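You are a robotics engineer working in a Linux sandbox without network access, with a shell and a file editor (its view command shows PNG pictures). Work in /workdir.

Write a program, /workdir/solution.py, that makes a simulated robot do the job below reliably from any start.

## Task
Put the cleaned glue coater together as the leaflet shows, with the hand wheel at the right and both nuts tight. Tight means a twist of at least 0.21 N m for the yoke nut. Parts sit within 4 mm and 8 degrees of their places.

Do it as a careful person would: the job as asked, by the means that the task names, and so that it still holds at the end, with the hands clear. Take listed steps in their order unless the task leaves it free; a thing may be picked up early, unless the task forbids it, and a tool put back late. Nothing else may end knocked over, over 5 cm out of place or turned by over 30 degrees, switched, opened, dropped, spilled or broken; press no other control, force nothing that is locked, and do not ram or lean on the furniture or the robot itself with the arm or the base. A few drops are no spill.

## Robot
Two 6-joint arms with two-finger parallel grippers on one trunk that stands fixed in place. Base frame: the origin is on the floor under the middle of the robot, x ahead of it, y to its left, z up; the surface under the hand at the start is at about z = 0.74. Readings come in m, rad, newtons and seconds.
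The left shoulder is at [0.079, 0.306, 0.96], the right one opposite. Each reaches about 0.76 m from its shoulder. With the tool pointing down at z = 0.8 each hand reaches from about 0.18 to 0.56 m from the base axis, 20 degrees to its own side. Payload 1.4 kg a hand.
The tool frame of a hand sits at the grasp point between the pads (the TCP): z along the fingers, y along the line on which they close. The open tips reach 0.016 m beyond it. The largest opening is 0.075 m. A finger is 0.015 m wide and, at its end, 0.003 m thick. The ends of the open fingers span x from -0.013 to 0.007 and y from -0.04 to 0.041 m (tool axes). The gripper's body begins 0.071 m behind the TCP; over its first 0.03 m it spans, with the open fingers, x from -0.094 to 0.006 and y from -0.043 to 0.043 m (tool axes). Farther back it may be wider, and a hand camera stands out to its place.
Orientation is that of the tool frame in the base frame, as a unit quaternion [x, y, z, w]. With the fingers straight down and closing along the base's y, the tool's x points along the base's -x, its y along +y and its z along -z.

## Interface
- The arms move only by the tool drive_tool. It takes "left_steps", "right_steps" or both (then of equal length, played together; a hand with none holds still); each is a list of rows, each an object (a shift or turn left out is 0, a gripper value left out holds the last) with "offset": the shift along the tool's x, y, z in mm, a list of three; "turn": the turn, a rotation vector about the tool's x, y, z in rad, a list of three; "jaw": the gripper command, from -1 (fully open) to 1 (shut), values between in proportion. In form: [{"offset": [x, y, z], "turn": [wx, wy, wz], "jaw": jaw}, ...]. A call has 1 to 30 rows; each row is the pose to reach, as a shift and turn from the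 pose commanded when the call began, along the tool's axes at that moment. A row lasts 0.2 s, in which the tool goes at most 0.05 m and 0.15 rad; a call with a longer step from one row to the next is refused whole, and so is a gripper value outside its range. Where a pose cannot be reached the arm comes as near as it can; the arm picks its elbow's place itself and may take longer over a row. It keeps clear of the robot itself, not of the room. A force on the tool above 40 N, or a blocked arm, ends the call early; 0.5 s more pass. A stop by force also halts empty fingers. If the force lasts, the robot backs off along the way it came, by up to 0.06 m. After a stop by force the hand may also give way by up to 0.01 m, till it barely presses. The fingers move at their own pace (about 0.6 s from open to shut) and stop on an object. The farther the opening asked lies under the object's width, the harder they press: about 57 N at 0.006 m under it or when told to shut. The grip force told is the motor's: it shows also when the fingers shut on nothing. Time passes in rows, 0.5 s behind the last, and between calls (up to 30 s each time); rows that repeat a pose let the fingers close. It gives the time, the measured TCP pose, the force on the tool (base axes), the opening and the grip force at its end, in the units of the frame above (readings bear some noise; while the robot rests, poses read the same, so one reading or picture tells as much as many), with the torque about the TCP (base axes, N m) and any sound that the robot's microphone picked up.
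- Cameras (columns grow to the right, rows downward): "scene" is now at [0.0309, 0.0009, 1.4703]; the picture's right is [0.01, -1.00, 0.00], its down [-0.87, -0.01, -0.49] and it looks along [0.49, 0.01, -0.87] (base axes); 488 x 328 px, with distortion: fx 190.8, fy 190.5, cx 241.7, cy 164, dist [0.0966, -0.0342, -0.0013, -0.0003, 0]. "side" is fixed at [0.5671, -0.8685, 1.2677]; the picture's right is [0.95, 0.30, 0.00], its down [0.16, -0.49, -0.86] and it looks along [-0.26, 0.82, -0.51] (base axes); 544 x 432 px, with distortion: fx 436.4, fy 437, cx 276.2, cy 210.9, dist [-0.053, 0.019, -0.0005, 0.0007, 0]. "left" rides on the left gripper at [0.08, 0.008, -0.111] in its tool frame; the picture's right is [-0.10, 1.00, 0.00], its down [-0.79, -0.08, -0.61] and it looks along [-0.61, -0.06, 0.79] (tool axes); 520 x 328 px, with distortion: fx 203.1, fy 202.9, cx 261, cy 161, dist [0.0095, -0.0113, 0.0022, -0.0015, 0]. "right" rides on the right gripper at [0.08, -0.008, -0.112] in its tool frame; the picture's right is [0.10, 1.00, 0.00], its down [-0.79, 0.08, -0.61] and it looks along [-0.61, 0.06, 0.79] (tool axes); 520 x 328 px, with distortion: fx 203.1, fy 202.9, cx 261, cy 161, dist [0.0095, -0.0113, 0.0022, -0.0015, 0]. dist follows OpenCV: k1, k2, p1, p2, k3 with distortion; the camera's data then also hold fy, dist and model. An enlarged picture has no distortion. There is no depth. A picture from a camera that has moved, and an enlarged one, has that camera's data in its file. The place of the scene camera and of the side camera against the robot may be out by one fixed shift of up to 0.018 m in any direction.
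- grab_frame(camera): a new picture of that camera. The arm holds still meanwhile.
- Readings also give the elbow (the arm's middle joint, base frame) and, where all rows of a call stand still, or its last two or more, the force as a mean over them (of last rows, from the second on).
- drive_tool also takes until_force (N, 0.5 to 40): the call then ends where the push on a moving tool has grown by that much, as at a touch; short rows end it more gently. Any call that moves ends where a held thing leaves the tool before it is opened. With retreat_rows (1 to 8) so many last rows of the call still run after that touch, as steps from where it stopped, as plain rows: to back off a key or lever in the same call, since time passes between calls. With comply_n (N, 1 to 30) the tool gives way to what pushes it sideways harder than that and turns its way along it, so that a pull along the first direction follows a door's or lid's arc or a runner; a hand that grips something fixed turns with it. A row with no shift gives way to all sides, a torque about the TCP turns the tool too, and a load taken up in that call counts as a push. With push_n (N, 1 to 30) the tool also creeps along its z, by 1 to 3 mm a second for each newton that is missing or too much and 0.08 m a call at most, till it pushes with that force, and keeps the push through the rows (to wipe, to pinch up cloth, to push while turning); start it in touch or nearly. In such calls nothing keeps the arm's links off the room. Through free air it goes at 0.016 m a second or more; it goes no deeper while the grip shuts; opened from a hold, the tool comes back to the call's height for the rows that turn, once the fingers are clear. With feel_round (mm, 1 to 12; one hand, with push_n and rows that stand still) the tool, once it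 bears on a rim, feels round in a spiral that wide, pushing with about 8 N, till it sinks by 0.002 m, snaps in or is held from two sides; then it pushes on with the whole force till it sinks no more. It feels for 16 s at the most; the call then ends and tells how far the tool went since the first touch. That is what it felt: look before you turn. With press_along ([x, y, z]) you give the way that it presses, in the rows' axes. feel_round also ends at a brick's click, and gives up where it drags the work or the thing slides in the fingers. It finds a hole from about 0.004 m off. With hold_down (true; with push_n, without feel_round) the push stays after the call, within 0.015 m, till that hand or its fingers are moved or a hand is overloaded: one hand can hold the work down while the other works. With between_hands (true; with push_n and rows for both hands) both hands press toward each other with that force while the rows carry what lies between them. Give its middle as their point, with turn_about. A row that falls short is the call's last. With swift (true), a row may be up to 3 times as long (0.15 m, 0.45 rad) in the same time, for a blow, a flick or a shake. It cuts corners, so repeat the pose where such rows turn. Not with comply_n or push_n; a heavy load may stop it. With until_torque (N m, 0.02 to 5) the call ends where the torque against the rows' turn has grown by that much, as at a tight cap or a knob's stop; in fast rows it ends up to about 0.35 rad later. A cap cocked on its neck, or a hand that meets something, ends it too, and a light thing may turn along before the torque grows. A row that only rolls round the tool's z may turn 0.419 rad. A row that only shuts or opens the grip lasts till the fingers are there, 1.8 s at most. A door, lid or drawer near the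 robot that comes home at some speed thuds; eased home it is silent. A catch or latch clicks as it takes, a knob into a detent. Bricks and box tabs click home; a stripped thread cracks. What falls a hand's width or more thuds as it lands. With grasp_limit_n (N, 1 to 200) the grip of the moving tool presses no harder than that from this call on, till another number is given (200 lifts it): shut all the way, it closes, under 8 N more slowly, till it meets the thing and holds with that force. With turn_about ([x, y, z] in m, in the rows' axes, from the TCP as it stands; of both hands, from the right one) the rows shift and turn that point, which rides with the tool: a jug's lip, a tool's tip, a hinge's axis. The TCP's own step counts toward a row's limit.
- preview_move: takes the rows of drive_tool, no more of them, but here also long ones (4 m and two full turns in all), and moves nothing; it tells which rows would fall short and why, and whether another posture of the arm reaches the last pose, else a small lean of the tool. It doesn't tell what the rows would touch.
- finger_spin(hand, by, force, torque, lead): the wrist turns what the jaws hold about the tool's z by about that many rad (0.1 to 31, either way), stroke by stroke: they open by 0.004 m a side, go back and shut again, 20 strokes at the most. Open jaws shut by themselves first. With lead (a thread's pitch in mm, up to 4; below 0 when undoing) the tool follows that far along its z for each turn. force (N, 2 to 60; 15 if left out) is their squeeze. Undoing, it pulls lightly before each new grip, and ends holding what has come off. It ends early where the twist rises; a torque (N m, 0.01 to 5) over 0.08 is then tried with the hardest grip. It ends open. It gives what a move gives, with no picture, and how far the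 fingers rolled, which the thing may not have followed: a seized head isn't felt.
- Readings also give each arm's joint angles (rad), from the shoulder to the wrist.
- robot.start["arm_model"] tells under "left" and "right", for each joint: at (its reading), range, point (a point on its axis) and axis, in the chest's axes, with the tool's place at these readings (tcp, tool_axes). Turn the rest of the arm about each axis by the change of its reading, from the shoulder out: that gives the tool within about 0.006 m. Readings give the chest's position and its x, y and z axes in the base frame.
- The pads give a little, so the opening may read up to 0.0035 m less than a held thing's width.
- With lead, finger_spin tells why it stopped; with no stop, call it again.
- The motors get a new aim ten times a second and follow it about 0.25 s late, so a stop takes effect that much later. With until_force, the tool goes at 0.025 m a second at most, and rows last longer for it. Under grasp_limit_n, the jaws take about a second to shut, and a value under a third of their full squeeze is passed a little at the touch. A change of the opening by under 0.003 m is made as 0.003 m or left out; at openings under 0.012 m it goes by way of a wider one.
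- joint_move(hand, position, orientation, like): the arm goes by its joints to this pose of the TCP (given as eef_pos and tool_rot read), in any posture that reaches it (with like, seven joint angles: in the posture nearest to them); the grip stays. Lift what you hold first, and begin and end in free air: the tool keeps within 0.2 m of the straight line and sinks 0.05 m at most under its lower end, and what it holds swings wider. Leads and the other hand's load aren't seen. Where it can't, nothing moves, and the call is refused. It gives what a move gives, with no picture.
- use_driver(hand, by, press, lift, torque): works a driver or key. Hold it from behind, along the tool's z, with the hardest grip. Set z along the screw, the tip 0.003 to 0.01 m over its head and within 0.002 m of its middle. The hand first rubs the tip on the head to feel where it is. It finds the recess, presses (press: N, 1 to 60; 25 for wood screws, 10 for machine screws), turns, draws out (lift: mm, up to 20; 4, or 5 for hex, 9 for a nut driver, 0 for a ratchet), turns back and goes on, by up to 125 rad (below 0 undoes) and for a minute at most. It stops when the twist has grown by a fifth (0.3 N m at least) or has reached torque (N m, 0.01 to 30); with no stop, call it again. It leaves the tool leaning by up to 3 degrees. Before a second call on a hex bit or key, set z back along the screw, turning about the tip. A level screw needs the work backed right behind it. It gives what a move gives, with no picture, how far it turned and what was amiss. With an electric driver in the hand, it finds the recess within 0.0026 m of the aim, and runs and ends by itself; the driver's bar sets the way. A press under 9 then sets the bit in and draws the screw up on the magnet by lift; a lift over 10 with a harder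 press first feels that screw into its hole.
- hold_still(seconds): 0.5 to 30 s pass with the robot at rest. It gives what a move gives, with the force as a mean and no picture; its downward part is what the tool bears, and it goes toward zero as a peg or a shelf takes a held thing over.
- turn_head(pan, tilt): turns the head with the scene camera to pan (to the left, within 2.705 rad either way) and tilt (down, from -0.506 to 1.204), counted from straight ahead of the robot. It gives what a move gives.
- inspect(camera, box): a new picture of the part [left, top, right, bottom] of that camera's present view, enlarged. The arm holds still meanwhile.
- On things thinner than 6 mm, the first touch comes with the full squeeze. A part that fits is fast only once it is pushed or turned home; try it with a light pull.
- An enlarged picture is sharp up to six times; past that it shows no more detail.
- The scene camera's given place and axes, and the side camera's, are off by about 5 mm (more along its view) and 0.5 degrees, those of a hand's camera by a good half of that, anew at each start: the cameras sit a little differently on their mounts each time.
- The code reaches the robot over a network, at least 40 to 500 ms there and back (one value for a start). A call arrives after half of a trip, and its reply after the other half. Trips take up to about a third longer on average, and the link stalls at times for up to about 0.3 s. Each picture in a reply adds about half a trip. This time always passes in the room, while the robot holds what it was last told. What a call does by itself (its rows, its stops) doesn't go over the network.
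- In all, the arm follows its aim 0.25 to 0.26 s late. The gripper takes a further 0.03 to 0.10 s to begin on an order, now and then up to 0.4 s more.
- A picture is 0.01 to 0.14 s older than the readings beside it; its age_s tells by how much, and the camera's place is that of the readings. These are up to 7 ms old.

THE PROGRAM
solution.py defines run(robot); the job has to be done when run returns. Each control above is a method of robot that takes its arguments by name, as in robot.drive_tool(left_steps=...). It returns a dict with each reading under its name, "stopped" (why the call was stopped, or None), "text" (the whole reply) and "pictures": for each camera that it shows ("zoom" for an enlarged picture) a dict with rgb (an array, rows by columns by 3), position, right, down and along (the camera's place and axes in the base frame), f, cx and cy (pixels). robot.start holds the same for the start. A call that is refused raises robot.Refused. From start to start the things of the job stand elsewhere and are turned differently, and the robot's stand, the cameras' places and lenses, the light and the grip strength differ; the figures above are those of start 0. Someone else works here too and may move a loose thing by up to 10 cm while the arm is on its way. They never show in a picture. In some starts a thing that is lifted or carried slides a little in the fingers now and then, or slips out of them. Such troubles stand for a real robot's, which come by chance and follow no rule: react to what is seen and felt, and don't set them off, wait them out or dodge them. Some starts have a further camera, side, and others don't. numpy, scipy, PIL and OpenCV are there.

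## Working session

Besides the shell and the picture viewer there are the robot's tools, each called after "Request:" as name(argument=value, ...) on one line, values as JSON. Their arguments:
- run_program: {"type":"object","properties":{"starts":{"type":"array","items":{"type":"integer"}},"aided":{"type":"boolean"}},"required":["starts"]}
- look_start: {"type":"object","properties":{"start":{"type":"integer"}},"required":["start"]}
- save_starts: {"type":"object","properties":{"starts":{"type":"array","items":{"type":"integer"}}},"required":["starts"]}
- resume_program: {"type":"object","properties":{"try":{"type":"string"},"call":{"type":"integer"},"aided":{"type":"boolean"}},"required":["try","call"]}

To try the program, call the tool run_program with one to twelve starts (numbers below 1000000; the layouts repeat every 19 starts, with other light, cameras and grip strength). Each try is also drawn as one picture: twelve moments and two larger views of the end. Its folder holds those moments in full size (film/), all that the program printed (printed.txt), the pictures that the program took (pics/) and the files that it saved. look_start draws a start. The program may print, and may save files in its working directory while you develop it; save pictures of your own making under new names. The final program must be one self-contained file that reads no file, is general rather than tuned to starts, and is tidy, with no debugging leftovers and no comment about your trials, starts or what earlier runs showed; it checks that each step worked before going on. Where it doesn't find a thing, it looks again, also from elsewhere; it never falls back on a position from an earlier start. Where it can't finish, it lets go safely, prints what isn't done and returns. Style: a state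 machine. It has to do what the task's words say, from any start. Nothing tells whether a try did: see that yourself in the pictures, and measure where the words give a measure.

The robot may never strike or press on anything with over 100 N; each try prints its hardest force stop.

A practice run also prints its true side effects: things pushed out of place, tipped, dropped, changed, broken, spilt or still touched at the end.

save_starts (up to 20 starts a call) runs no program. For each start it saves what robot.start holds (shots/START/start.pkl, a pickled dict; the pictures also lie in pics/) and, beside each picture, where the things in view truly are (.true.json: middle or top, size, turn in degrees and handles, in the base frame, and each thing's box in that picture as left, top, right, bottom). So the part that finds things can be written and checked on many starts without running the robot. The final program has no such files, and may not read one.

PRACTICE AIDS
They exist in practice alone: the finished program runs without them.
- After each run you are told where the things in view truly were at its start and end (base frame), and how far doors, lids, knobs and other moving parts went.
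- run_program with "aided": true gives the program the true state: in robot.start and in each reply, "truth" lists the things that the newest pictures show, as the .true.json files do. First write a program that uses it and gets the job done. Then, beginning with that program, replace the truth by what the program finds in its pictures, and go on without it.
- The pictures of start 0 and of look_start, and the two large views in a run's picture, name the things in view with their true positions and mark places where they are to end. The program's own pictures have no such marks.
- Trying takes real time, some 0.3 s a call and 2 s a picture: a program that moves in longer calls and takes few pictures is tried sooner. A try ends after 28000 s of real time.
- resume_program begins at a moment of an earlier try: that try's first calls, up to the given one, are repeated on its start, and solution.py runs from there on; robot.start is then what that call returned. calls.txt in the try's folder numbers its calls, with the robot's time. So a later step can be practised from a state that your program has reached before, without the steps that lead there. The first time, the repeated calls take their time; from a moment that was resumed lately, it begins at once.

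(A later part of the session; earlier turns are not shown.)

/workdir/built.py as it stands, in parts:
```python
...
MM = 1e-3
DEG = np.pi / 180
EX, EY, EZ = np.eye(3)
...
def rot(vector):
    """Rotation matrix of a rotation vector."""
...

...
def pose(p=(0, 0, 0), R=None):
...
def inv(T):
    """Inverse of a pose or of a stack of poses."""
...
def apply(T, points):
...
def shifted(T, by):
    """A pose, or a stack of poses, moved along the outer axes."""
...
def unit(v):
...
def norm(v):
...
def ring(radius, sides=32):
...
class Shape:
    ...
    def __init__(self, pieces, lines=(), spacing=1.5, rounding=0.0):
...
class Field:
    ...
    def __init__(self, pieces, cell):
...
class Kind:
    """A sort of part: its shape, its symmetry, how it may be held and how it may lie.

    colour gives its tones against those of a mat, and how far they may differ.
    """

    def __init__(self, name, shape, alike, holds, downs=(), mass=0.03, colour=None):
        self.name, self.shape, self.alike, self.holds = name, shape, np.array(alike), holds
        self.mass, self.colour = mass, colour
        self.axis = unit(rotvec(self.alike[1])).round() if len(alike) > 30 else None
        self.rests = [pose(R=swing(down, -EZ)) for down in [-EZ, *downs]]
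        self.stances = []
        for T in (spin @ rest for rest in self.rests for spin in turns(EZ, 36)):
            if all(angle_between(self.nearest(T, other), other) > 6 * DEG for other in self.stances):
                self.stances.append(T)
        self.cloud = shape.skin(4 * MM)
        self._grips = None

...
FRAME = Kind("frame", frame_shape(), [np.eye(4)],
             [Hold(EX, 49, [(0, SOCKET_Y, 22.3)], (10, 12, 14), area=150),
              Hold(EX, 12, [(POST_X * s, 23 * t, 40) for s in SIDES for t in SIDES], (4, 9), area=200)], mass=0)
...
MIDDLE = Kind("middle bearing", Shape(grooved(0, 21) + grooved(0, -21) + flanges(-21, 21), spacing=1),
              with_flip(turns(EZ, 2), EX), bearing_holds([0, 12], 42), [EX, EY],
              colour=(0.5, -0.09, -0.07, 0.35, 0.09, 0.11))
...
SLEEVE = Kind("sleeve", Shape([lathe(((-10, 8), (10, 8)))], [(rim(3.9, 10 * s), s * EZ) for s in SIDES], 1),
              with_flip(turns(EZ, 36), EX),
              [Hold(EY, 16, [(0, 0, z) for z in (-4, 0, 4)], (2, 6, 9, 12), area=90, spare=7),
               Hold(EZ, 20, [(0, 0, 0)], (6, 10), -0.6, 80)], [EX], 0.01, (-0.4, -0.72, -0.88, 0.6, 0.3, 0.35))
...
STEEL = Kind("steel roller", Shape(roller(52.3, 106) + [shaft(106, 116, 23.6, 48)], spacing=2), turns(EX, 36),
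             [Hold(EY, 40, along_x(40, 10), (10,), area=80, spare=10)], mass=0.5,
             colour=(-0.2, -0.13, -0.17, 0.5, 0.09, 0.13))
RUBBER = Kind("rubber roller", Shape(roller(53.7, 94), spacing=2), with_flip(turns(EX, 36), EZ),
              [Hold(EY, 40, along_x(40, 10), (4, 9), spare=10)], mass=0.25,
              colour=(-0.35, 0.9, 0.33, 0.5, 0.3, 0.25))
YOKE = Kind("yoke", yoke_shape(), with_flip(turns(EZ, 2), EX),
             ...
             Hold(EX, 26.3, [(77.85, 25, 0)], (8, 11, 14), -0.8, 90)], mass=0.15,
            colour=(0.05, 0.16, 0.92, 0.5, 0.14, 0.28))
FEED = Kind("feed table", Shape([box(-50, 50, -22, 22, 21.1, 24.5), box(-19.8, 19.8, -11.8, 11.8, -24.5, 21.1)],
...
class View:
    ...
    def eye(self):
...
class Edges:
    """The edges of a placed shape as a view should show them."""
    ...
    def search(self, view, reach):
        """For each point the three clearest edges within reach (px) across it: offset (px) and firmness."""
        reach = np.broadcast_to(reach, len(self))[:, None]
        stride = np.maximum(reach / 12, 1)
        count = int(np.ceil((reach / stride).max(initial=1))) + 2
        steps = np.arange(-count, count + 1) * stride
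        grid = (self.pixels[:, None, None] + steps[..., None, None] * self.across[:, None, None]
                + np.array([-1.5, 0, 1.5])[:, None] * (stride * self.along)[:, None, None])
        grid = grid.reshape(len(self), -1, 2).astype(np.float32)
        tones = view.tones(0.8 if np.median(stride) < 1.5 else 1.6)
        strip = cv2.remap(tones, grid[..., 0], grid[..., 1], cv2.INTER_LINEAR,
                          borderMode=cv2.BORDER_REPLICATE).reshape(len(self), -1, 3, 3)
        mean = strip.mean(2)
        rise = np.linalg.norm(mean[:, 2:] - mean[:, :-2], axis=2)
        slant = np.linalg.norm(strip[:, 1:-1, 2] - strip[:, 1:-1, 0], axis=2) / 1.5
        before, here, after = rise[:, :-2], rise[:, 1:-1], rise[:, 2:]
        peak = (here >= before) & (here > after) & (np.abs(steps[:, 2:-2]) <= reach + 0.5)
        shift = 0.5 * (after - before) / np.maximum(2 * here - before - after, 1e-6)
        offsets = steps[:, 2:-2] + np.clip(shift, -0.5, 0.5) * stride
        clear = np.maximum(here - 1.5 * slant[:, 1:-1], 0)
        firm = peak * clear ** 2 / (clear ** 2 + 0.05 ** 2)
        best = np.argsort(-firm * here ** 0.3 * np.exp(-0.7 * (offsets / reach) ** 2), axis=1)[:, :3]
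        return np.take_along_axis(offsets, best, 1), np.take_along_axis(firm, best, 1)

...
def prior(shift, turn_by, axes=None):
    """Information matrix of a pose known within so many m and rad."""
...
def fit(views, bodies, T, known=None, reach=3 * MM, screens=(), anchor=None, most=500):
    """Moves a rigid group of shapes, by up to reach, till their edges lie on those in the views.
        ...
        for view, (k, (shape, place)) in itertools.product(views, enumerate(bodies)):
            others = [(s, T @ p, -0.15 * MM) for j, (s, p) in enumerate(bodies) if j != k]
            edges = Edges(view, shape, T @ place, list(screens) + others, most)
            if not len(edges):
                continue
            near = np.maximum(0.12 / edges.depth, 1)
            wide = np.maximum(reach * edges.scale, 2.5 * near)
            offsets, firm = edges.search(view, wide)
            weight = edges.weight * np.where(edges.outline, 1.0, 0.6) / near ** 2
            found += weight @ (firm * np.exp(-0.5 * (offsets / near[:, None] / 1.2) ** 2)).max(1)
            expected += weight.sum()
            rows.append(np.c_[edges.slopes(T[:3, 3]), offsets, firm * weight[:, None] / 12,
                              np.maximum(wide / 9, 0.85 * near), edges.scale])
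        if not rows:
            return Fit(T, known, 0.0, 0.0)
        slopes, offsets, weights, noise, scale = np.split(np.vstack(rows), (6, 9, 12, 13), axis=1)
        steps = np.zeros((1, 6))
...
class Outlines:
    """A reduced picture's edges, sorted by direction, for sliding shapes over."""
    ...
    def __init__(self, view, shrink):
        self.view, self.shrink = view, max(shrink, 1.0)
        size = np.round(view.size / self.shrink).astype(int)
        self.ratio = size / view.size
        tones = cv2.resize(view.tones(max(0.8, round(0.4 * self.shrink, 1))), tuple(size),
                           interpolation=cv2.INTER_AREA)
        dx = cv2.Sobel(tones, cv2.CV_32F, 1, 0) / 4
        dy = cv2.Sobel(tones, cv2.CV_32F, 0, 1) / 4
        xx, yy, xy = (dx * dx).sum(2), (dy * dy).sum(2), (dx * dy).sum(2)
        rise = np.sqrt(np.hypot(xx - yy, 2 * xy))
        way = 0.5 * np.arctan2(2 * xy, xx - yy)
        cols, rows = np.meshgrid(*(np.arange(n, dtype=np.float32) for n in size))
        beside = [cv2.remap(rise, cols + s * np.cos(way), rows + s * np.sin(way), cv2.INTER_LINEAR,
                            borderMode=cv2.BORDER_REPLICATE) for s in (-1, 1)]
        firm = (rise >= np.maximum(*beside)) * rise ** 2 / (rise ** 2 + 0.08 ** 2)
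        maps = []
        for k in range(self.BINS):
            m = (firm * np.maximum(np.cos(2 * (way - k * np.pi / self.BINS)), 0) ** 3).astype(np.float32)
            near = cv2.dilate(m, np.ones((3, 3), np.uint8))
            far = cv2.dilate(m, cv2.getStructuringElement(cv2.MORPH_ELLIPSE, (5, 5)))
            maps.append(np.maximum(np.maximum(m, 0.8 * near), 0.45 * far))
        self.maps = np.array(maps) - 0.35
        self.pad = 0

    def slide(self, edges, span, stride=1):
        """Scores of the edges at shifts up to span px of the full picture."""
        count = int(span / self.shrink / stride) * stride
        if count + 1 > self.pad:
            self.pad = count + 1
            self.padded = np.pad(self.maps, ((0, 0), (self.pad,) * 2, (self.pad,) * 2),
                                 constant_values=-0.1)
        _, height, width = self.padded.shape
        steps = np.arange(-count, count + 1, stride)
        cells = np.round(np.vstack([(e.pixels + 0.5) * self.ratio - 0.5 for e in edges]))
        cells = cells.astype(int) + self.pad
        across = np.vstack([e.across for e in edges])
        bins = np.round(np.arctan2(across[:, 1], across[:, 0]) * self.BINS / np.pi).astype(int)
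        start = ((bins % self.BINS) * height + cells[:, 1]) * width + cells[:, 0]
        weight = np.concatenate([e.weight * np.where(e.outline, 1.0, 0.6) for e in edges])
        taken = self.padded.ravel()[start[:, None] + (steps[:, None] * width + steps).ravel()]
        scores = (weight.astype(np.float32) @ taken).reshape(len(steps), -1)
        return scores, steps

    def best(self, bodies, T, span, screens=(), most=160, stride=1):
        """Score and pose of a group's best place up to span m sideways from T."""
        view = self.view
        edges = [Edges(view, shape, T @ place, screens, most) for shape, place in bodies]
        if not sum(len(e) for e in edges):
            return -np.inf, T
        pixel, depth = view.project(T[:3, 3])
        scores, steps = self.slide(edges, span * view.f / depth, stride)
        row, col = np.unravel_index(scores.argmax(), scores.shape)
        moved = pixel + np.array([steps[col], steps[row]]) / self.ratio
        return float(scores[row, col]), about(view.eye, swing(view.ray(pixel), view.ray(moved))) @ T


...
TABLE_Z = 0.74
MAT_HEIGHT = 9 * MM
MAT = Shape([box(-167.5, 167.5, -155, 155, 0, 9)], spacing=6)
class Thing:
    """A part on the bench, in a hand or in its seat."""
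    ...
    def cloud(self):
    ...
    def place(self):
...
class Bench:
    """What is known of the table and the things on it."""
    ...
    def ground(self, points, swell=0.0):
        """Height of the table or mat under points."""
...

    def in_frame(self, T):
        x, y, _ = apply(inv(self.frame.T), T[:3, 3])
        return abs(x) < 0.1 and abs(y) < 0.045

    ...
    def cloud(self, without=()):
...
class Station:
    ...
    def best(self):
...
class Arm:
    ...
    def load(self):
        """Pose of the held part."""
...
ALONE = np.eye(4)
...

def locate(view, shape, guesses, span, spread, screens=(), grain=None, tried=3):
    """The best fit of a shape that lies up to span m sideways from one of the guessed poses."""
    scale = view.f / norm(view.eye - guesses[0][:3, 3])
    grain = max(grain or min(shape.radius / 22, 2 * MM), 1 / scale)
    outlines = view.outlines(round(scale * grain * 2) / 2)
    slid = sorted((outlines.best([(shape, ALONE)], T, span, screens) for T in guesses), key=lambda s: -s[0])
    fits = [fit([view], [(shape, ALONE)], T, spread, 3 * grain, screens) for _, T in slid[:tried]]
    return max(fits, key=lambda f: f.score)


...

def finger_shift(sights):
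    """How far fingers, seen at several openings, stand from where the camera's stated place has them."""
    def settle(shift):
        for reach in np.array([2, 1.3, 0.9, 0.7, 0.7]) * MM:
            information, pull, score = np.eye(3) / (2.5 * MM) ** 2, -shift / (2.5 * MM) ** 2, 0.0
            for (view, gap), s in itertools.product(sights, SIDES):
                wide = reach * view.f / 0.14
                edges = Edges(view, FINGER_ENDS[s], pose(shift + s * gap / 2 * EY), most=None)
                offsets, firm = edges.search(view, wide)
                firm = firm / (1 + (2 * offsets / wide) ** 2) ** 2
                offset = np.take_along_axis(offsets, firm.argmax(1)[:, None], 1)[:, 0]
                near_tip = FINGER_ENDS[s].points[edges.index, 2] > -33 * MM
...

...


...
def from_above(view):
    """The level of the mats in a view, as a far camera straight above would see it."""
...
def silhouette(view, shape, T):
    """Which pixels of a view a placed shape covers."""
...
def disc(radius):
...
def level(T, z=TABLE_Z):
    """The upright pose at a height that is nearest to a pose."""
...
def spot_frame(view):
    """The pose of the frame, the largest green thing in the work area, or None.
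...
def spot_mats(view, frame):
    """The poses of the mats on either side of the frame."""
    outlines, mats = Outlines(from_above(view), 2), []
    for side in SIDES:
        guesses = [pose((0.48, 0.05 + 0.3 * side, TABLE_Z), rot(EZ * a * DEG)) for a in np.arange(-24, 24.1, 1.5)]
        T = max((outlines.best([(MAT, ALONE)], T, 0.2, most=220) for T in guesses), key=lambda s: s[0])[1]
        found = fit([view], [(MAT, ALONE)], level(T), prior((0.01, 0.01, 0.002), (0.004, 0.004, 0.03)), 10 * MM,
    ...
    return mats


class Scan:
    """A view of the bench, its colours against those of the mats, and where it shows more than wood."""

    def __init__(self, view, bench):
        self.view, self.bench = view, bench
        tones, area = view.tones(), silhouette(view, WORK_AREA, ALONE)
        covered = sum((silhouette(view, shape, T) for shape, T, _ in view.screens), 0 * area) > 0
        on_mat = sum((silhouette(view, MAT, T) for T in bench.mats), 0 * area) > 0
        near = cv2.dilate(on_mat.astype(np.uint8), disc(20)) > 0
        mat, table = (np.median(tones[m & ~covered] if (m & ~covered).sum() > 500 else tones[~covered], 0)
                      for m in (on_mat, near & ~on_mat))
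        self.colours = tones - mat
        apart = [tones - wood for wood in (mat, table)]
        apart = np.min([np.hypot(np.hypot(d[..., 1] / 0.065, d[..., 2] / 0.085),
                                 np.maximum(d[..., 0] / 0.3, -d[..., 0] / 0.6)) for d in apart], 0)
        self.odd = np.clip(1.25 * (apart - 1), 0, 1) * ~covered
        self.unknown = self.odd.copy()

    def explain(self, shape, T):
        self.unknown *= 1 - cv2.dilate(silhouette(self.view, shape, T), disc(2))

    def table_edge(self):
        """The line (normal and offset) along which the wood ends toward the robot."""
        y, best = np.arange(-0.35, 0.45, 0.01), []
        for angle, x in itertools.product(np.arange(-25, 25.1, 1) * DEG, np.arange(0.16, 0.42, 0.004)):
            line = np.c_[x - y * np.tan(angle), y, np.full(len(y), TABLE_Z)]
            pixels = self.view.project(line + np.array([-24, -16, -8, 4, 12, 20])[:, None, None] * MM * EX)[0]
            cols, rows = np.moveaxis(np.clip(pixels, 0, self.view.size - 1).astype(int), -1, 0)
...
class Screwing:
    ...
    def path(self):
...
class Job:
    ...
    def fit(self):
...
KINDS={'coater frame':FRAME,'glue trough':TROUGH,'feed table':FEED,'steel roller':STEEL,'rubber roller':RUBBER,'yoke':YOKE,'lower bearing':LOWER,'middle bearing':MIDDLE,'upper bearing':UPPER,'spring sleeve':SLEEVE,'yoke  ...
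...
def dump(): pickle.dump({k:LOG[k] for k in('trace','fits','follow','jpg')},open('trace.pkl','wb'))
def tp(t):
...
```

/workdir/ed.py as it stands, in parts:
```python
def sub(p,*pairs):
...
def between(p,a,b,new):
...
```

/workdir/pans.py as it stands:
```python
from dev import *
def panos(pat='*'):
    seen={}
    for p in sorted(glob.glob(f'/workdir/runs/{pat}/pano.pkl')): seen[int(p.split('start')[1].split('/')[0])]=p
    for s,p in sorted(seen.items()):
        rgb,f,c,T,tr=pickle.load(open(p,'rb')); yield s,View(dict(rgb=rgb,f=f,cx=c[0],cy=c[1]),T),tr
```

View /workdir/v/a.png

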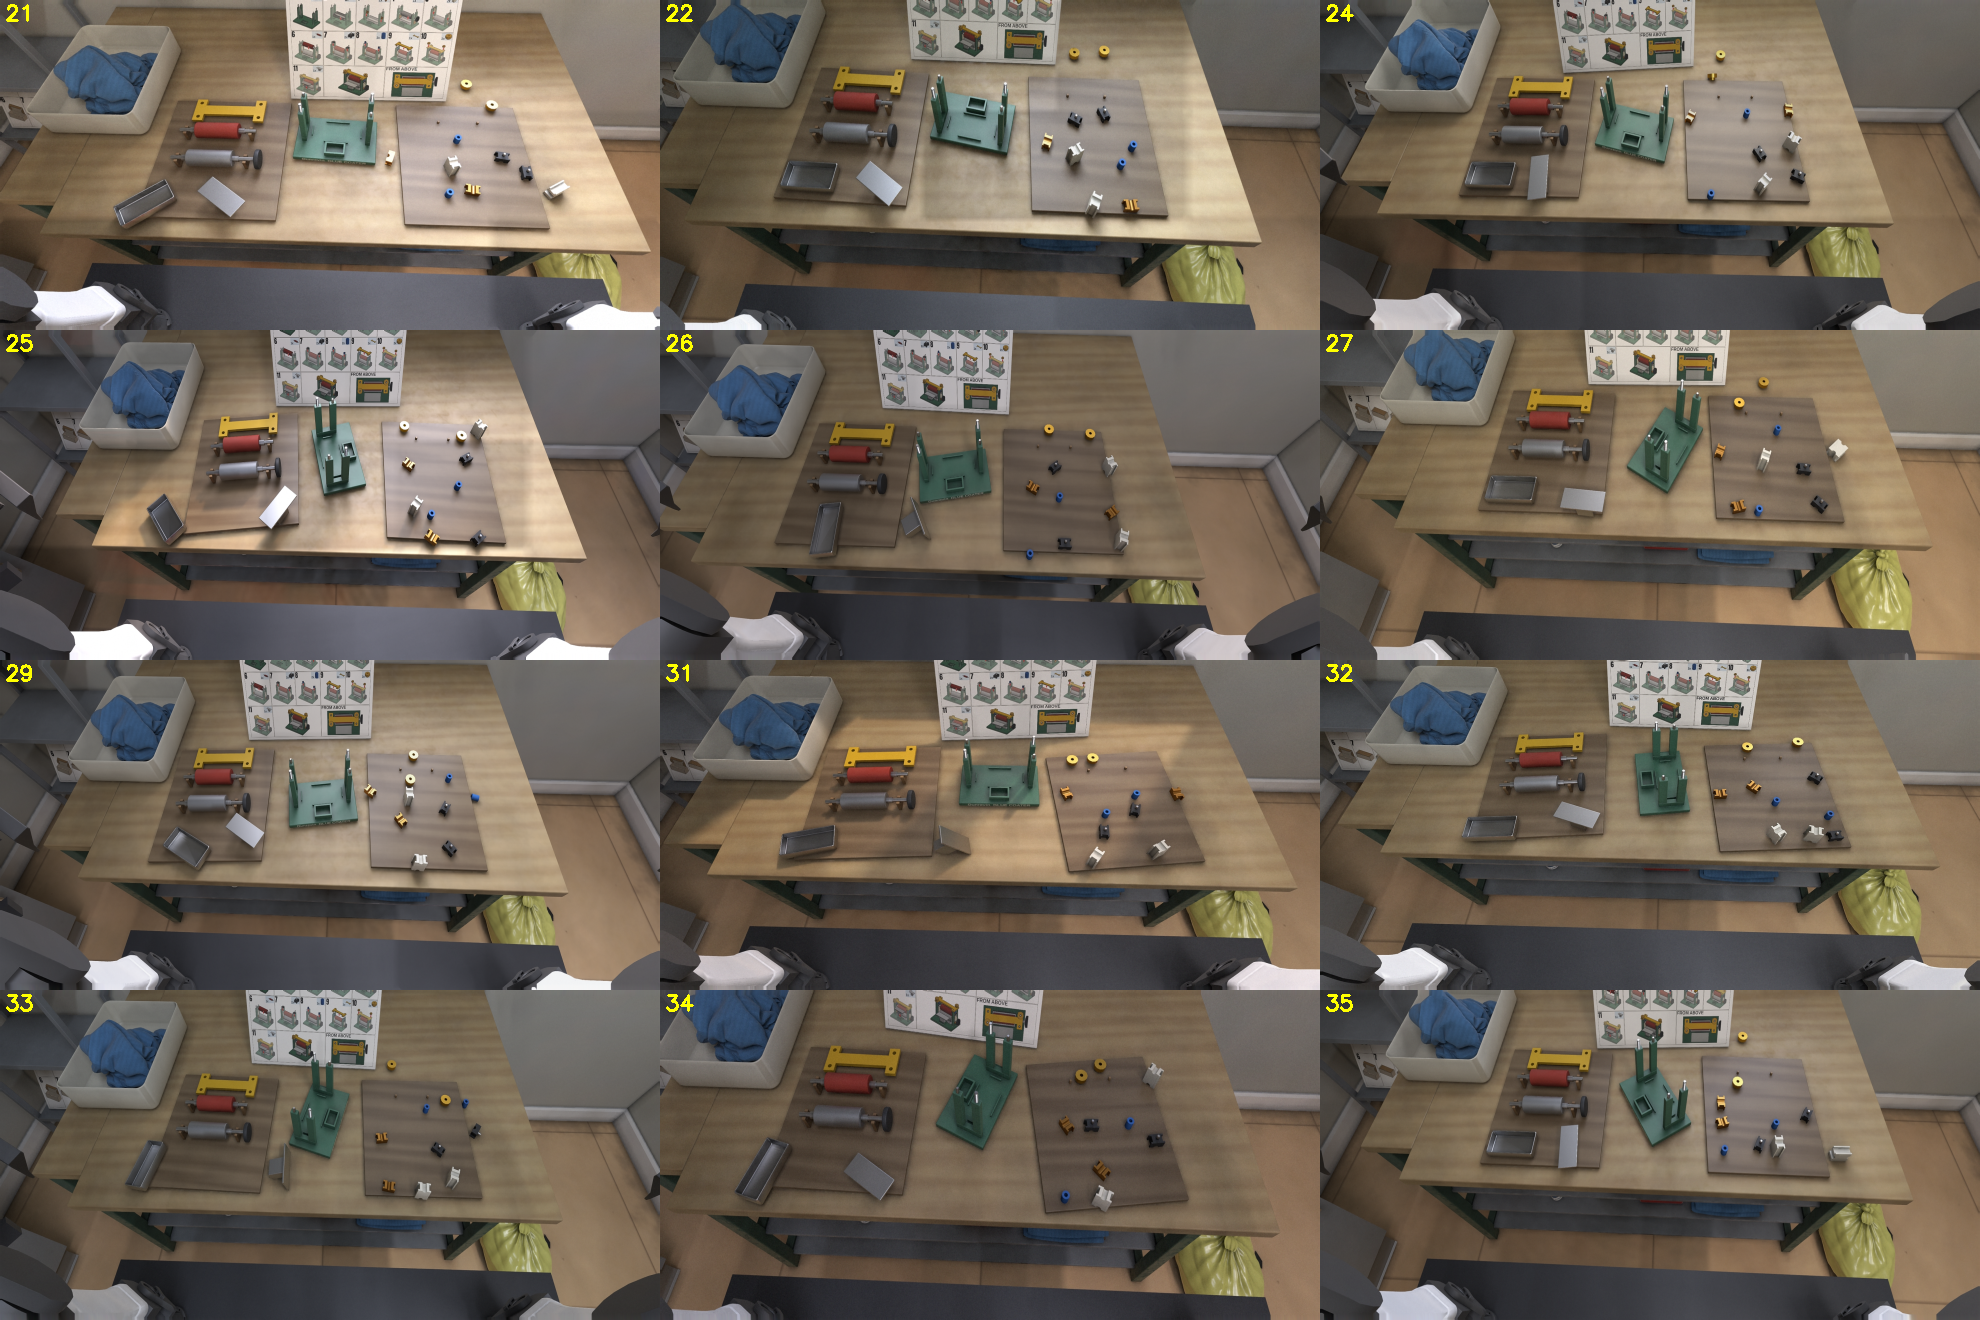

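```bash
cd /workdir; cat ed.py; cat > /tmp/e1.py <<'E'
import sys; sys.path.insert(0,'/workdir')
from ed import *
between('g_measure','def locate(','def finger_shift(','''def slid(view, shape, guesses, span, screens, grain=None):
    """Each guess and where it matches best up to span m sideways, the best first; and how fine that is."""
    scale = view.f / norm(view.eye - guesses[0][:3, 3])
    grain = max(grain or min(shape.radius / 22, 2 * MM), 1 / scale)
    outlines = view.outlines(round(scale * grain * 2) / 2)
    matches = [(*outlines.best([(shape, ALONE)], T, span, screens), T) for T in guesses]
    return [match[1:] for match in sorted(matches, key=lambda m: -m[0])], grain


def locate(view, shape, guesses, span, spread, screens=(), grain=None, tried=3):
    """The best fit of a shape that lies up to span m sideways from one of the guessed poses."""
    matches, grain = slid(view, shape, guesses, span, screens, grain)
    return max((fit([view], [(shape, ALONE)], T, spread, 3 * grain, screens) for T, _ in matches[:tried]),
               key=lambda f: f.score)


def grounded(bench, kind, T, eye):
    """The pose, moved along the ray from an eye, in which a part touches the table or a mat."""
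    ray = unit(T[:3, 3] - eye)
    for share in (1, 1, 0.5):
        T = shifted(T, ray * share * bench.height_of(kind, T) / max(-ray[2], 0.2))
    return T


def identify(view, bench, kind, place, span, screens, tried=6):
    """The best fit of a part that lies in any stance, also on the edge of a mat, near a place."""
    around = place + np.c_[ring(min(kind.shape.radius + 0.3 * span, 0.06), 16), np.zeros(16)]
    rise, leans = (bench.ground(around) - TABLE_Z) / MAT_HEIGHT, [np.eye(3)]
    if 0 < rise.sum() < 16 and not kind.raised:
        across = np.cross(unit(rise @ (around - place)), EZ)
        leans += [rot(across * share * min(MAT_HEIGHT / kind.shape.radius, 0.55)) for share in (0.45, 0.9)]
    guesses = [grounded(bench, kind, pose(place, lean) @ stance, view.eye)
               for lean, stance in itertools.product(leans, kind.stances)]
    matches, grain = slid(view, kind.shape, guesses, span, screens)
    tilt = min(0.1 * (1 if len(leans) > 1 else 0.3), 2 * MM / kind.shape.radius)
    known = prior((5 * MM, 5 * MM, 1.5 * MM), (tilt, tilt, 8 * DEG))
    starts = [grounded(bench, kind, pose(T[:3, 3], guess[:3, :3]), view.eye) for T, guess in matches[:tried]]
    return max((fit([view], [(kind.shape, ALONE)], T, known, 3 * grain, screens) for T in starts),
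               key=lambda f: f.score)


''')
sub('d_reach',('''    def in_frame(self, T):''','''    def height_of(self, kind, T):
        """How far a part would have to sink to touch the ground, or its stands."""
        points = apply(T, kind.cloud[::max(1, len(kind.cloud) // 400)])
        return float((points[:, 2] - self.ground(points, -1.5 * MM)).min()) - kind.raised

    def in_frame(self, T):'''))
sub('b_parts',('mass=0.03, colour=None):','mass=0.03, colour=None, raised=0):'),
('self.mass, self.colour = mass, colour','self.mass, self.colour, self.raised = mass, colour, raised * MM'),
('''    colour gives its tones against those of a mat, and how far they may differ.
''','''    colour gives its tones against those of a mat, and how far they may differ; raised
    is how high its stands hold it (mm).
'''),
('colour=(-0.2, -0.13, -0.17, 0.5, 0.09, 0.13))','colour=(-0.2, -0.13, -0.17, 0.5, 0.09, 0.13), raised=4.4)'),
('colour=(-0.35, 0.9, 0.33, 0.5, 0.3, 0.25))','colour=(-0.35, 0.9, 0.33, 0.5, 0.3, 0.25), raised=8)'),
('colour=(0.05, 0.16, 0.92, 0.5, 0.14, 0.28))','colour=(0.05, 0.16, 0.92, 0.5, 0.14, 0.28), raised=8)'))
between('h_survey','''    def __init__(self, view, bench):
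        self.view, self.bench''','    def explain(','''    def __init__(self, view, bench):
        self.view, self.bench = view, bench
        tones, blank = view.tones(), np.zeros(view.size[::-1], np.uint8)
        free = sum((silhouette(view, shape, T) for shape, T, _ in view.screens), blank) == 0
        on_mat = sum((silhouette(view, MAT, T) for T in bench.mats), blank) > 0
        near = cv2.dilate(on_mat.astype(np.uint8), disc(20)) > 0
        usual = [np.median(tones[m & free] if (m & free).sum() > 500 else tones[free], 0) for m in (on_mat, near & ~on_mat)]
        woods = usual
        for _ in range(4):
            apart = [np.hypot(np.hypot(d[..., 1] / 0.065, d[..., 2] / 0.085), np.maximum(d[..., 0] / 0.3, -d[..., 0] / 0.6))
                     for d in (tones - wood for wood in woods)]
            self.odd = np.clip(1.25 * (np.min(apart, 0) - 1), 0, 1) * free
            weights = [(region & free & (a < 1.5)).astype(np.float32) for region, a in zip((on_mat, ~on_mat), apart)]
            woods = [(self.spread(tones * w[..., None]) + 0.03 * wood) / (self.spread(w)[..., None] + 0.03)
                     for w, wood in zip(weights, usual)]
        self.colours = tones - usual[0]
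        self.unknown = self.odd.copy()

    def spread(self, picture, angle=0.04):
        """A picture, blurred over an angle of view."""
        small = cv2.resize(picture, None, fx=1 / 6, fy=1 / 6, interpolation=cv2.INTER_AREA)
        return cv2.resize(cv2.GaussianBlur(small, (0, 0), angle * self.view.f / 6), picture.shape[1::-1])

''')
E
python3 /tmp/e1.py; cat > idt.py <<'E'
from pans import *
rows=[]; odds=[]
for s,v,tr in panos():
    F=spot_frame(v); b=Bench(Thing(FRAME,F)); b.mats=spot_mats(v,F); t0=time.time(); sc=Scan(v,b); t1=time.time()
    TF=tp([t for t in tr if t['name']=='coater frame'][0])[1]; M=F@inv(level(TF)); out=[]; Ts=[]
    for t in tr:
        k=KINDS.get(t['name'])
        if k in (None,FRAME): continue
        c=apply(M,np.array(t['centre'])); f=identify(v,b,k,c+(0.004,-0.004,0),max(0.5*k.shape.radius,0.012),[])
        e=(apply(f.T,(k.shape.low+k.shape.high)/2)-c)/MM; tilt=np.degrees(np.arccos(f.T[2,2]))
        cover=cv2.erode(silhouette(v,k.shape,f.T),disc(1))>0
        rows.append((s,k.name,f.share,e,tilt,t['tilt'],sc.colours[cover],sc.odd[cover].mean(),f.T))
        if norm(e[:2])>7 or abs(e[2])>3.5 or f.share<0.5 or (k not in(STEEL,RUBBER,MIDDLE,SLEEVE) and abs(tilt-t['tilt'])>5): out.append(f"{k.name} {f.share:.2f} {e.round(0)} {tilt:.0f}/{t['tilt']}")
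    print(s,len(b.mats),'%.1f %.0f'%(t1-t0,time.time()-t1),out,flush=True)
    odds.append(cv2.resize((sc.odd*255).astype(np.uint8),(660,330),interpolation=cv2.INTER_AREA))
cv2.imwrite('v/a.png',np.vstack([np.hstack(odds[k:k+3]) for k in range(0,18,3)]))
pickle.dump(rows,open('idt.pkl','wb'))
E
OMP_NUM_THREADS=1 python3 idt.py
```

```text
def sub(p,*pairs):
    p='/workdir/src/'+p; s=open(p).read()
    for a,b in pairs:
        assert s.count(a)==1,(p,s.count(a),a)
        s=s.replace(a,b)
    open(p,'w').write(s)
def between(p,a,b,new):
    p='/workdir/src/'+p; s=open(p).read(); i=s.index(a); j=s.index(b,i) if b else len(s)
    open(p,'w').write(s[:i]+new+s[j:])
0 2 0.3 9 ['lower bearing 0.45 [ 1. -5. -4.] 24/35', 'lower bearing 0.70 [ 2. -2. -4.] 4/0', 'middle bearing 0.61 [ 2. -6. -7.] 0/0']
1 2 0.3 9 ['trough 0.69 [ 4.  7. -8.] 7/8', 'steel roller 0.64 [-3. -1.  5.] 2/9', 'lower bearing 0.72 [ 1. -4. -7.] 1/0', 'sleeve 0.88 [ 4. -5. -7.] 2/0', 'middle bearing 0.51 [ 1. -3. -5.] 0/0']
4 2 0.3 9 ['trough 0.62 [ 2.  5. -5.] 1/0', 'steel roller 0.62 [-3. -1.  5.] 1/9', 'middle bearing 0.70 [ 4. -2. -6.] 1/0']
9 2 0.3 9 ['feed table 0.76 [ 4.  3. -4.] 1/0', 'lower bearing 0.69 [-0. -2. -4.] 2/0', 'upper bearing 0.63 [ 0. -4. -6.] 24/25']
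11 2 0.3 11 ['trough 0.66 [ 4.  4. -5.] 13/13', 'feed table 0.77 [ 3.  4. -6.] 1/0', 'steel roller 0.65 [-2. -1.  5.] 2/9', 'lower bearing 0.75 [ 0. -1. -5.] 2/0', 'middle bearing 0.58 [ 4. -5. -7.] 1/0', 'upper bearing 0.63 [ 1. -4. -7.] 27/28', 'sleeve 0.92 [ 1. -0. -6.] 1/0', 'middle bearing 0.73 [ 0. -4. -6.] 1/0']
18 2 0.3 10 ['trough 0.71 [ 2.  3. -4.] 9/0', 'feed table 0.74 [ 5.  3. -8.] 1/0', 'steel roller 0.56 [-2. -1.  4.] 1/9', 'lower bearing 0.59 [ 4. -5. -6.] 26/28', 'upper bearing 0.67 [ 2. -1. -5.] 0/0', 'lower bearing 0.57 [ 4. -0. -4.] 177/0']
21 2 0.3 9 ['trough 0.73 [ 5.  4. -5.] 1/0', 'steel roller 0.62 [-1. -0.  5.] 1/9', 'upper bearing 0.64 [ 1. -4. -6.] 2/0', 'nut 0.69 [ 5. -7. -8.] 2/0']
22 2 0.3 10 ['feed table 0.85 [ 6.  4. -7.] 1/0', 'steel roller 0.60 [-1. -0.  4.] 1/9', 'lower bearing 0.71 [ 0. -2. -6.] 1/0', 'middle bearing 0.64 [ 1. -1. -6.] 0/0', 'sleeve 0.90 [ 0. -2. -4.] 3/0', 'sleeve 0.88 [ 0. -3. -4.] 3/0']Traceback (most recent call last):
  File "/tmp/e1.py", line 3, in <module>
    between('g_measure','def locate(','def finger_shift(','''def slid(view, shape, guesses, span, screens, grain=None):
    ~~~~~~~^^^^^^^^^^^^^^^^^^^^^^^^^^^^^^^^^^^^^^^^^^^^^^^^^^^^^^^^^^^^^^^^^^^^^^^^^^^^^^^^^^^^^^^^^^^^^^^^^^^^^^^^^^^^
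        """Each guess and where it matches best up to span m sideways, the best first; and how fine that is."""
        ^^^^^^^^^^^^^^^^^^^^^^^^^^^^^^^^^^^^^^^^^^^^^^^^^^^^^^^^^^^^^^^^^^^^^^^^^^^^^^^^^^^^^^^^^^^^^^^^^^^^^^^
    ...<38 lines>...
    
    
    ''')
    ^^^^
  File "/workdir/ed.py", line 8, in between
    p='/workdir/src/'+p; s=open(p).read(); i=s.index(a); j=s.index(b,i) if b else len(s)
                           ~~~~^^^
FileNotFoundError: [Errno 2] No such file or directory: '/workdir/src/g_measure'
bash:  5488 Killed                     OMP_NUM_THREADS=1 python3 idt.py
```

```bash
cd /workdir; sed -i "s|p='/workdir/src/'+p;|p='/workdir/src/'+p.removesuffix('.py')+'.py';|" ed.py; python3 /tmp/e1.py; cat > /tmp/e2.py <<'E'
import sys; sys.path.insert(0,'/workdir')
from ed import *
sub('c_see',('self.view, self.shrink = view, max(shrink, 1.0)','self.shrink = max(shrink, 1.0)'),
('''            maps.append(np.maximum(np.maximum(m, 0.8 * near), 0.45 * far))
        self.maps = np.array(maps) - 0.35
''','''            maps.append((100 * np.maximum(np.maximum(m, 0.8 * near), 0.45 * far) - 35).astype(np.int8))
        self.maps = np.array(maps)
'''),('''(self.pad,) * 2),
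                                 constant_values=-0.1)''','''(self.pad,) * 2), constant_values=-10)'''),
('(weight.astype(np.float32) @ taken)','(weight.astype(np.float32) @ taken.astype(np.float32))'),
('''    def best(self, bodies, T, span, screens=(), most=160, stride=1):
        """Score and pose of a group's best place up to span m sideways from T."""
        view = self.view
        edges = [Edges(view, shape, T @ place, screens, most) for shape, place in bodies]
        if not sum(len(e) for e in edges):
''','''    def best(self, view, shape, T, span, screens=(), most=160):
        """Score and pose of a shape's best place up to span m sideways from T."""
        edges = Edges(view, shape, T, screens, most)
        if not len(edges):
'''),('span * view.f / depth, stride)','span * view.f / depth)'),
('def slide(self, edges, span, stride=1):','def slide(self, edges, span):'),
('int(span / self.shrink / stride) * stride','int(span / self.shrink)'),
('np.arange(-count, count + 1, stride)','np.arange(-count, count + 1)'),
('''        cells = np.round(np.vstack([(e.pixels + 0.5) * self.ratio - 0.5 for e in edges]))
        cells = cells.astype(int) + self.pad
        across = np.vstack([e.across for e in edges])
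        bins = np.round(np.arctan2(across[:, 1], across[:, 0]) * self.BINS / np.pi).astype(int)
''','''        cells = np.round((edges.pixels + 0.5) * self.ratio - 0.5).astype(int) + self.pad
        bins = np.round(np.arctan2(edges.across[:, 1], edges.across[:, 0]) * self.BINS / np.pi).astype(int)
'''),('np.concatenate([e.weight * np.where(e.outline, 1.0, 0.6) for e in edges])','edges.weight * np.where(edges.outline, 1.0, 0.6)'))
sub('g_measure',('outlines.best([(shape, ALONE)], T, span, screens)','outlines.best(view, shape, T, span, screens)'))
sub('h_survey',('outlines, mats = Outlines(from_above(view), 2), []','top, mats = from_above(view), []'),('outlines.best([(MAT, ALONE)], T, 0.2, most=220)','top.outlines(2).best(top, MAT, T, 0.2, most=220)'))
E
python3 /tmp/e2.py; OMP_NUM_THREADS=1 python3 idt.py
```

```text
0 2 1.2 8 ['lower bearing 0.42 [-4. -0.  2.] 21/35']
1 2 1.1 8 []
4 2 1.2 8 ['trough 0.62 [-1. -3.  4.] 6/0']
9 2 1.3 8 []
11 2 1.6 9 []
18 2 1.2 8 ['lower bearing 0.55 [ 1.  0. -0.] 177/0']
21 2 1.1 8 []
22 2 1.4 8 []
24 2 1.4 10 []
25 2 1.3 9 []
26 2 1.4 9 []
27 2 1.3 8 []
29 2 1.3 8 ['trough 0.66 [ 1. -1.  3.] 8/0']
31 2 1.1 8 []
32 2 1.2 7 []
33 2 1.4 8 []
34 2 1.4 8 []
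35 2 1.3 7 []
```

View /workdir/v/a.png

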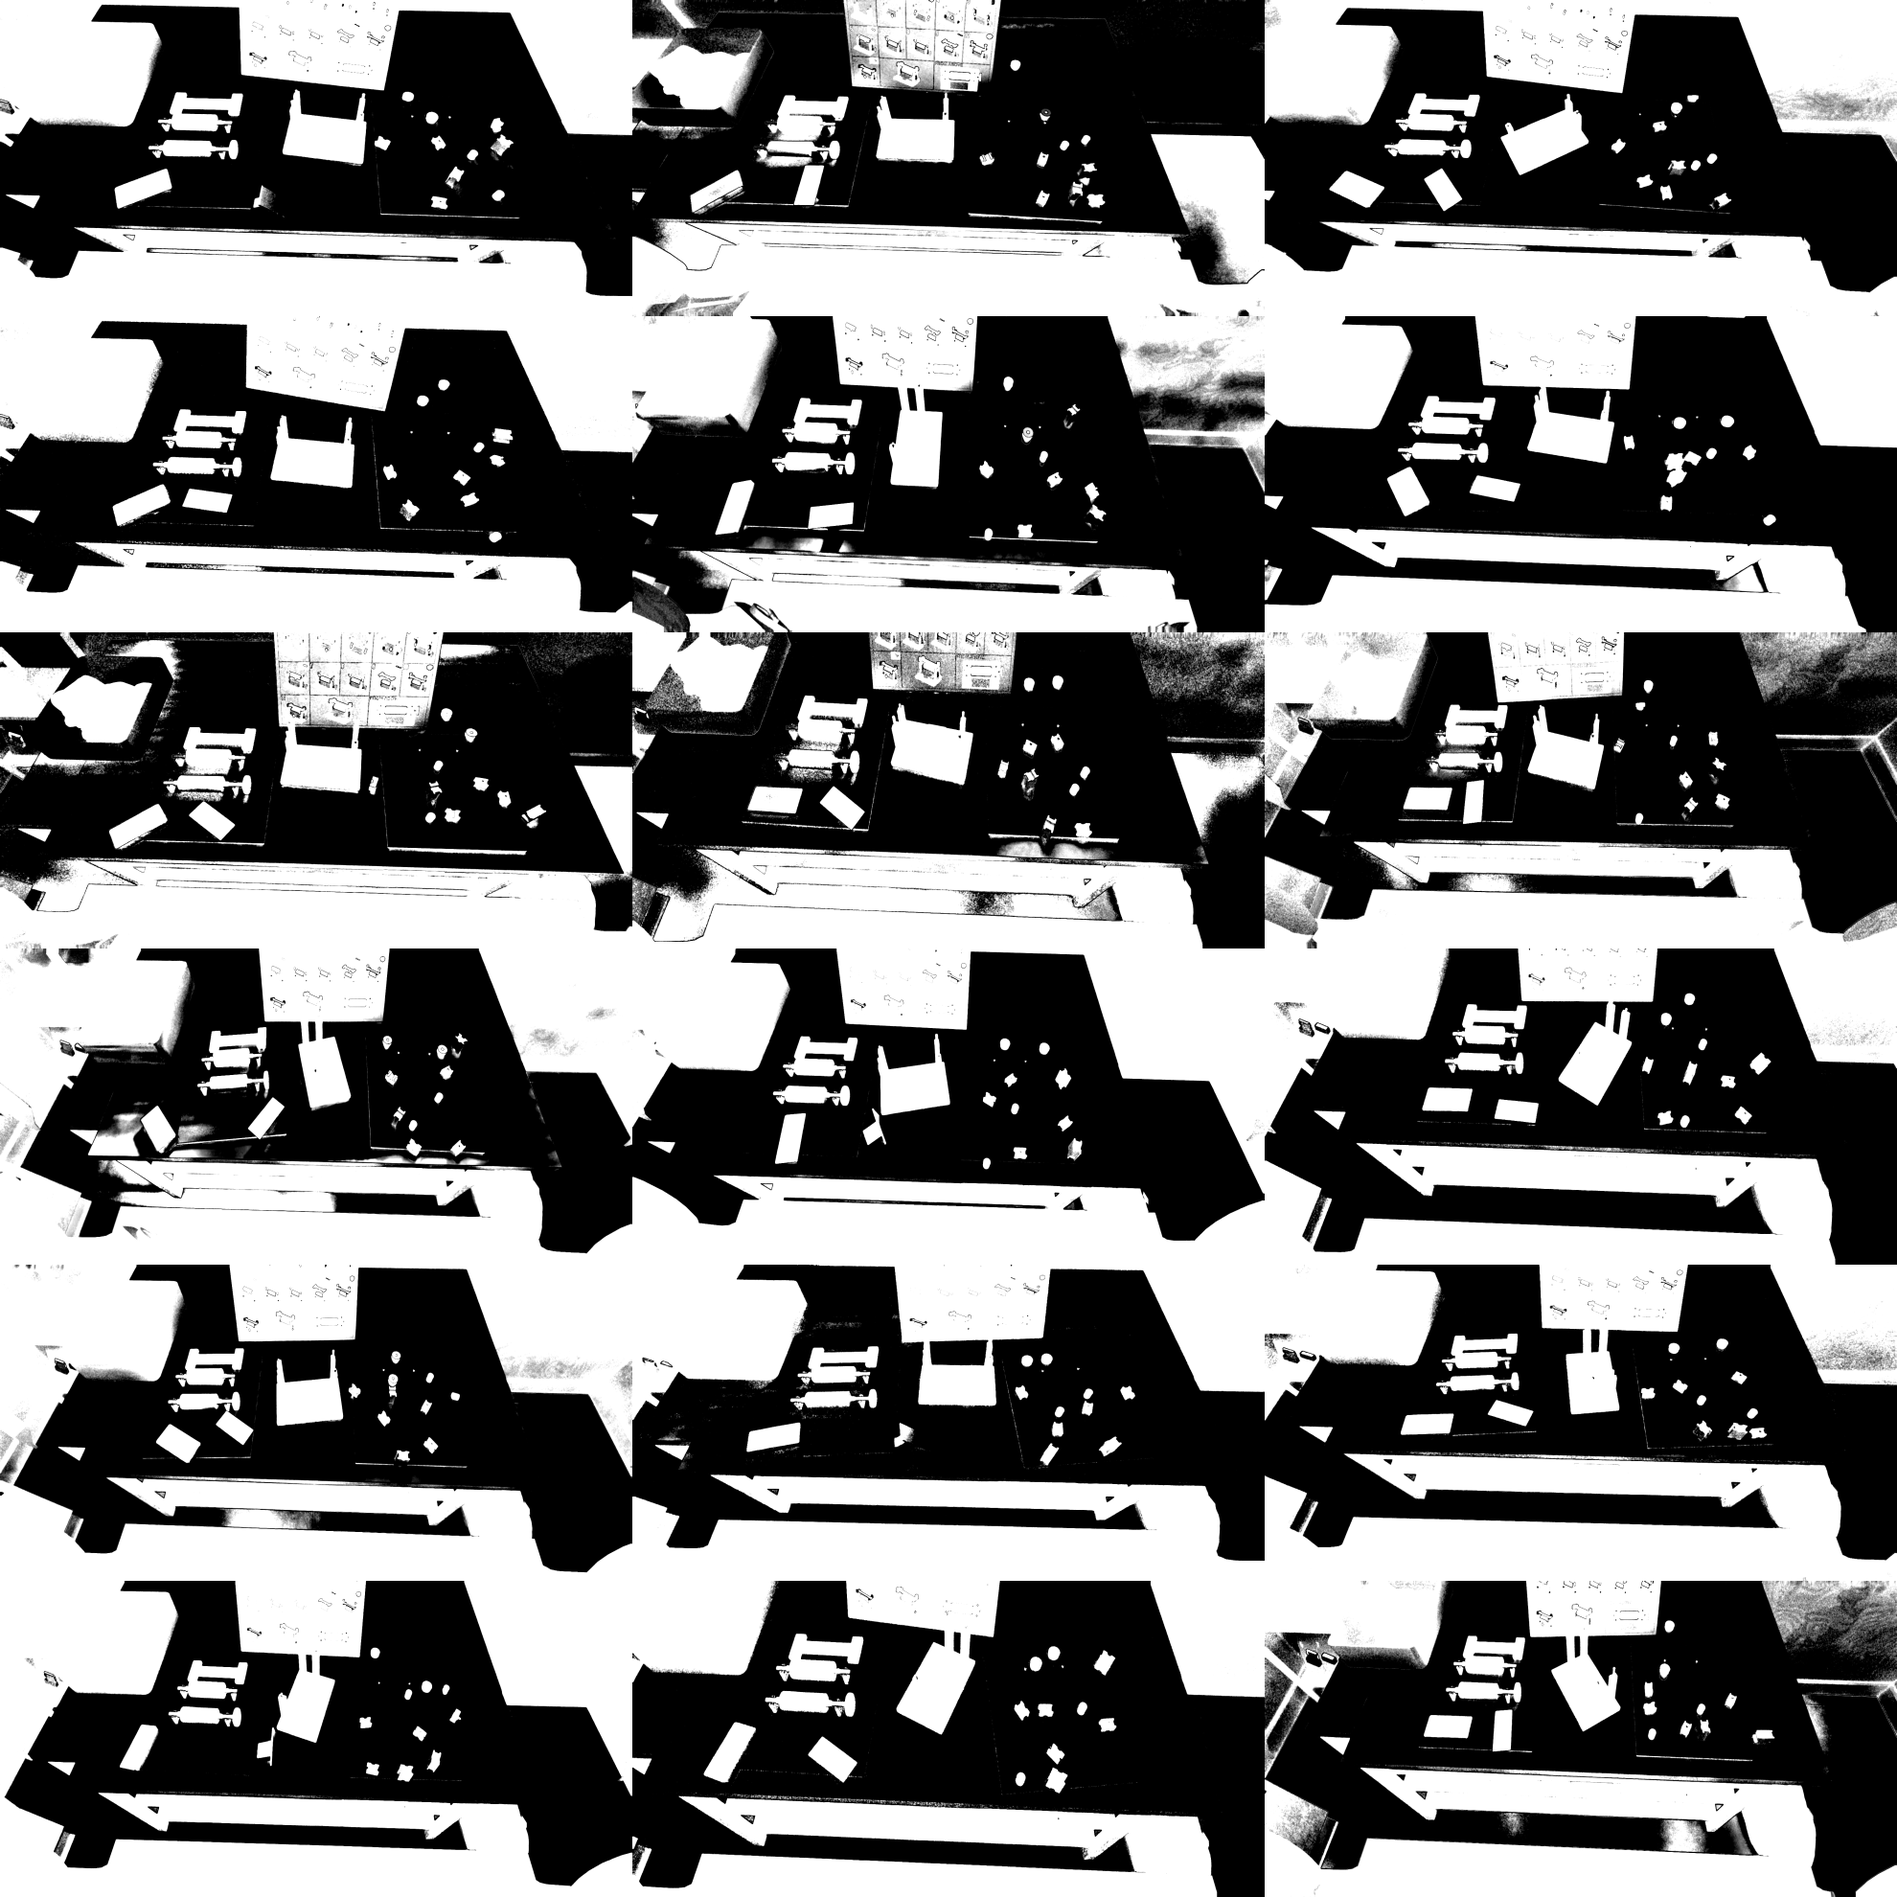

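```bash
cd /workdir; cat > /tmp/c.py <<'E'
import pickle,numpy as np
np.set_printoptions(precision=2,suppress=True,linewidth=200)
rows=pickle.load(open('/workdir/idt.pkl','rb'))
for k in sorted({r[1] for r in rows}):
    R=[r for r in rows if r[1]==k]; med=np.array([np.median(r[6],0) for r in R]); allp=np.vstack([r[6][::max(1,len(r[6])//300)] for r in R])
    print(k.ljust(15),'mean',allp.mean(0),'sd',allp.std(0),'med lo',med.min(0),'hi',med.max(0),'share min %.2f med %.2f'%(min(r[2] for r in R),np.median([r[2] for r in R])),'odd min %.2f'%min(r[7] for r in R),'e sd',np.std([r[3] for r in R],0))
E
python3 /tmp/c.py
```

```text
feed table      mean [ 0.15 -0.14 -0.17] sd [0.21 0.06 0.09] med lo [-0.05 -0.19 -0.27] hi [ 0.51 -0.05 -0.03] share min 0.60 med 0.72 odd min 0.22 e sd [0.87 0.74 0.41]
lower bearing   mean [-0.23  0.27  0.54] sd [0.51 0.16 0.23] med lo [-0.49 -0.14 -0.07] hi [0.48 0.34 0.69] share min 0.42 med 0.69 odd min 0.78 e sd [1.16 0.8  0.31]
middle bearing  mean [ 0.2  -0.1  -0.09] sd [0.39 0.05 0.07] med lo [-0.24 -0.17 -0.18] hi [ 0.7  -0.01  0.03] share min 0.51 med 0.65 odd min 0.29 e sd [1.37 1.03 0.4 ]
nut             mean [0.08 0.1  0.57] sd [0.5  0.17 0.36] med lo [-0.44 -0.14 -0.1 ] hi [0.83 0.26 0.9 ] share min 0.56 med 0.76 odd min 0.38 e sd [1.26 0.97 0.18]
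rubber roller   mean [-0.4   0.71  0.23] sd [0.26 0.37 0.16] med lo [-0.56  0.85  0.25] hi [-0.18  0.94  0.37] share min 0.59 med 0.61 odd min 0.91 e sd [1.38 1.18 0.3 ]
sleeve          mean [-0.35 -0.7  -0.87] sd [0.4  0.17 0.17] med lo [-0.76 -0.85 -1.02] hi [-0.09 -0.64 -0.74] share min 0.71 med 0.88 odd min 0.97 e sd [1.53 0.67 0.16]
steel roller    mean [-0.2  -0.13 -0.17] sd [0.3  0.06 0.09] med lo [-0.36 -0.18 -0.26] hi [ 0.01 -0.1  -0.11] share min 0.61 med 0.67 odd min 0.75 e sd [1.23 0.5  0.25]
trough          mean [-0.27 -0.11 -0.14] sd [0.24 0.09 0.12] med lo [-0.56 -0.2  -0.26] hi [-0.01 -0.08 -0.09] share min 0.58 med 0.67 odd min 0.77 e sd [1.83 1.31 1.2 ]
upper bearing   mean [-0.55 -0.14 -0.19] sd [0.43 0.06 0.08] med lo [-0.98 -0.2  -0.28] hi [-0.13 -0.1  -0.13] share min 0.60 med 0.65 odd min 0.93 e sd [1.6  0.72 0.14]
yoke            mean [-0.06  0.15  0.92] sd [0.25 0.04 0.12] med lo [-0.16  0.11  0.83] hi [0.19 0.18 1.05] share min 0.81 med 0.86 odd min 1.00 e sd [1.23 0.73 0.2 ]
```

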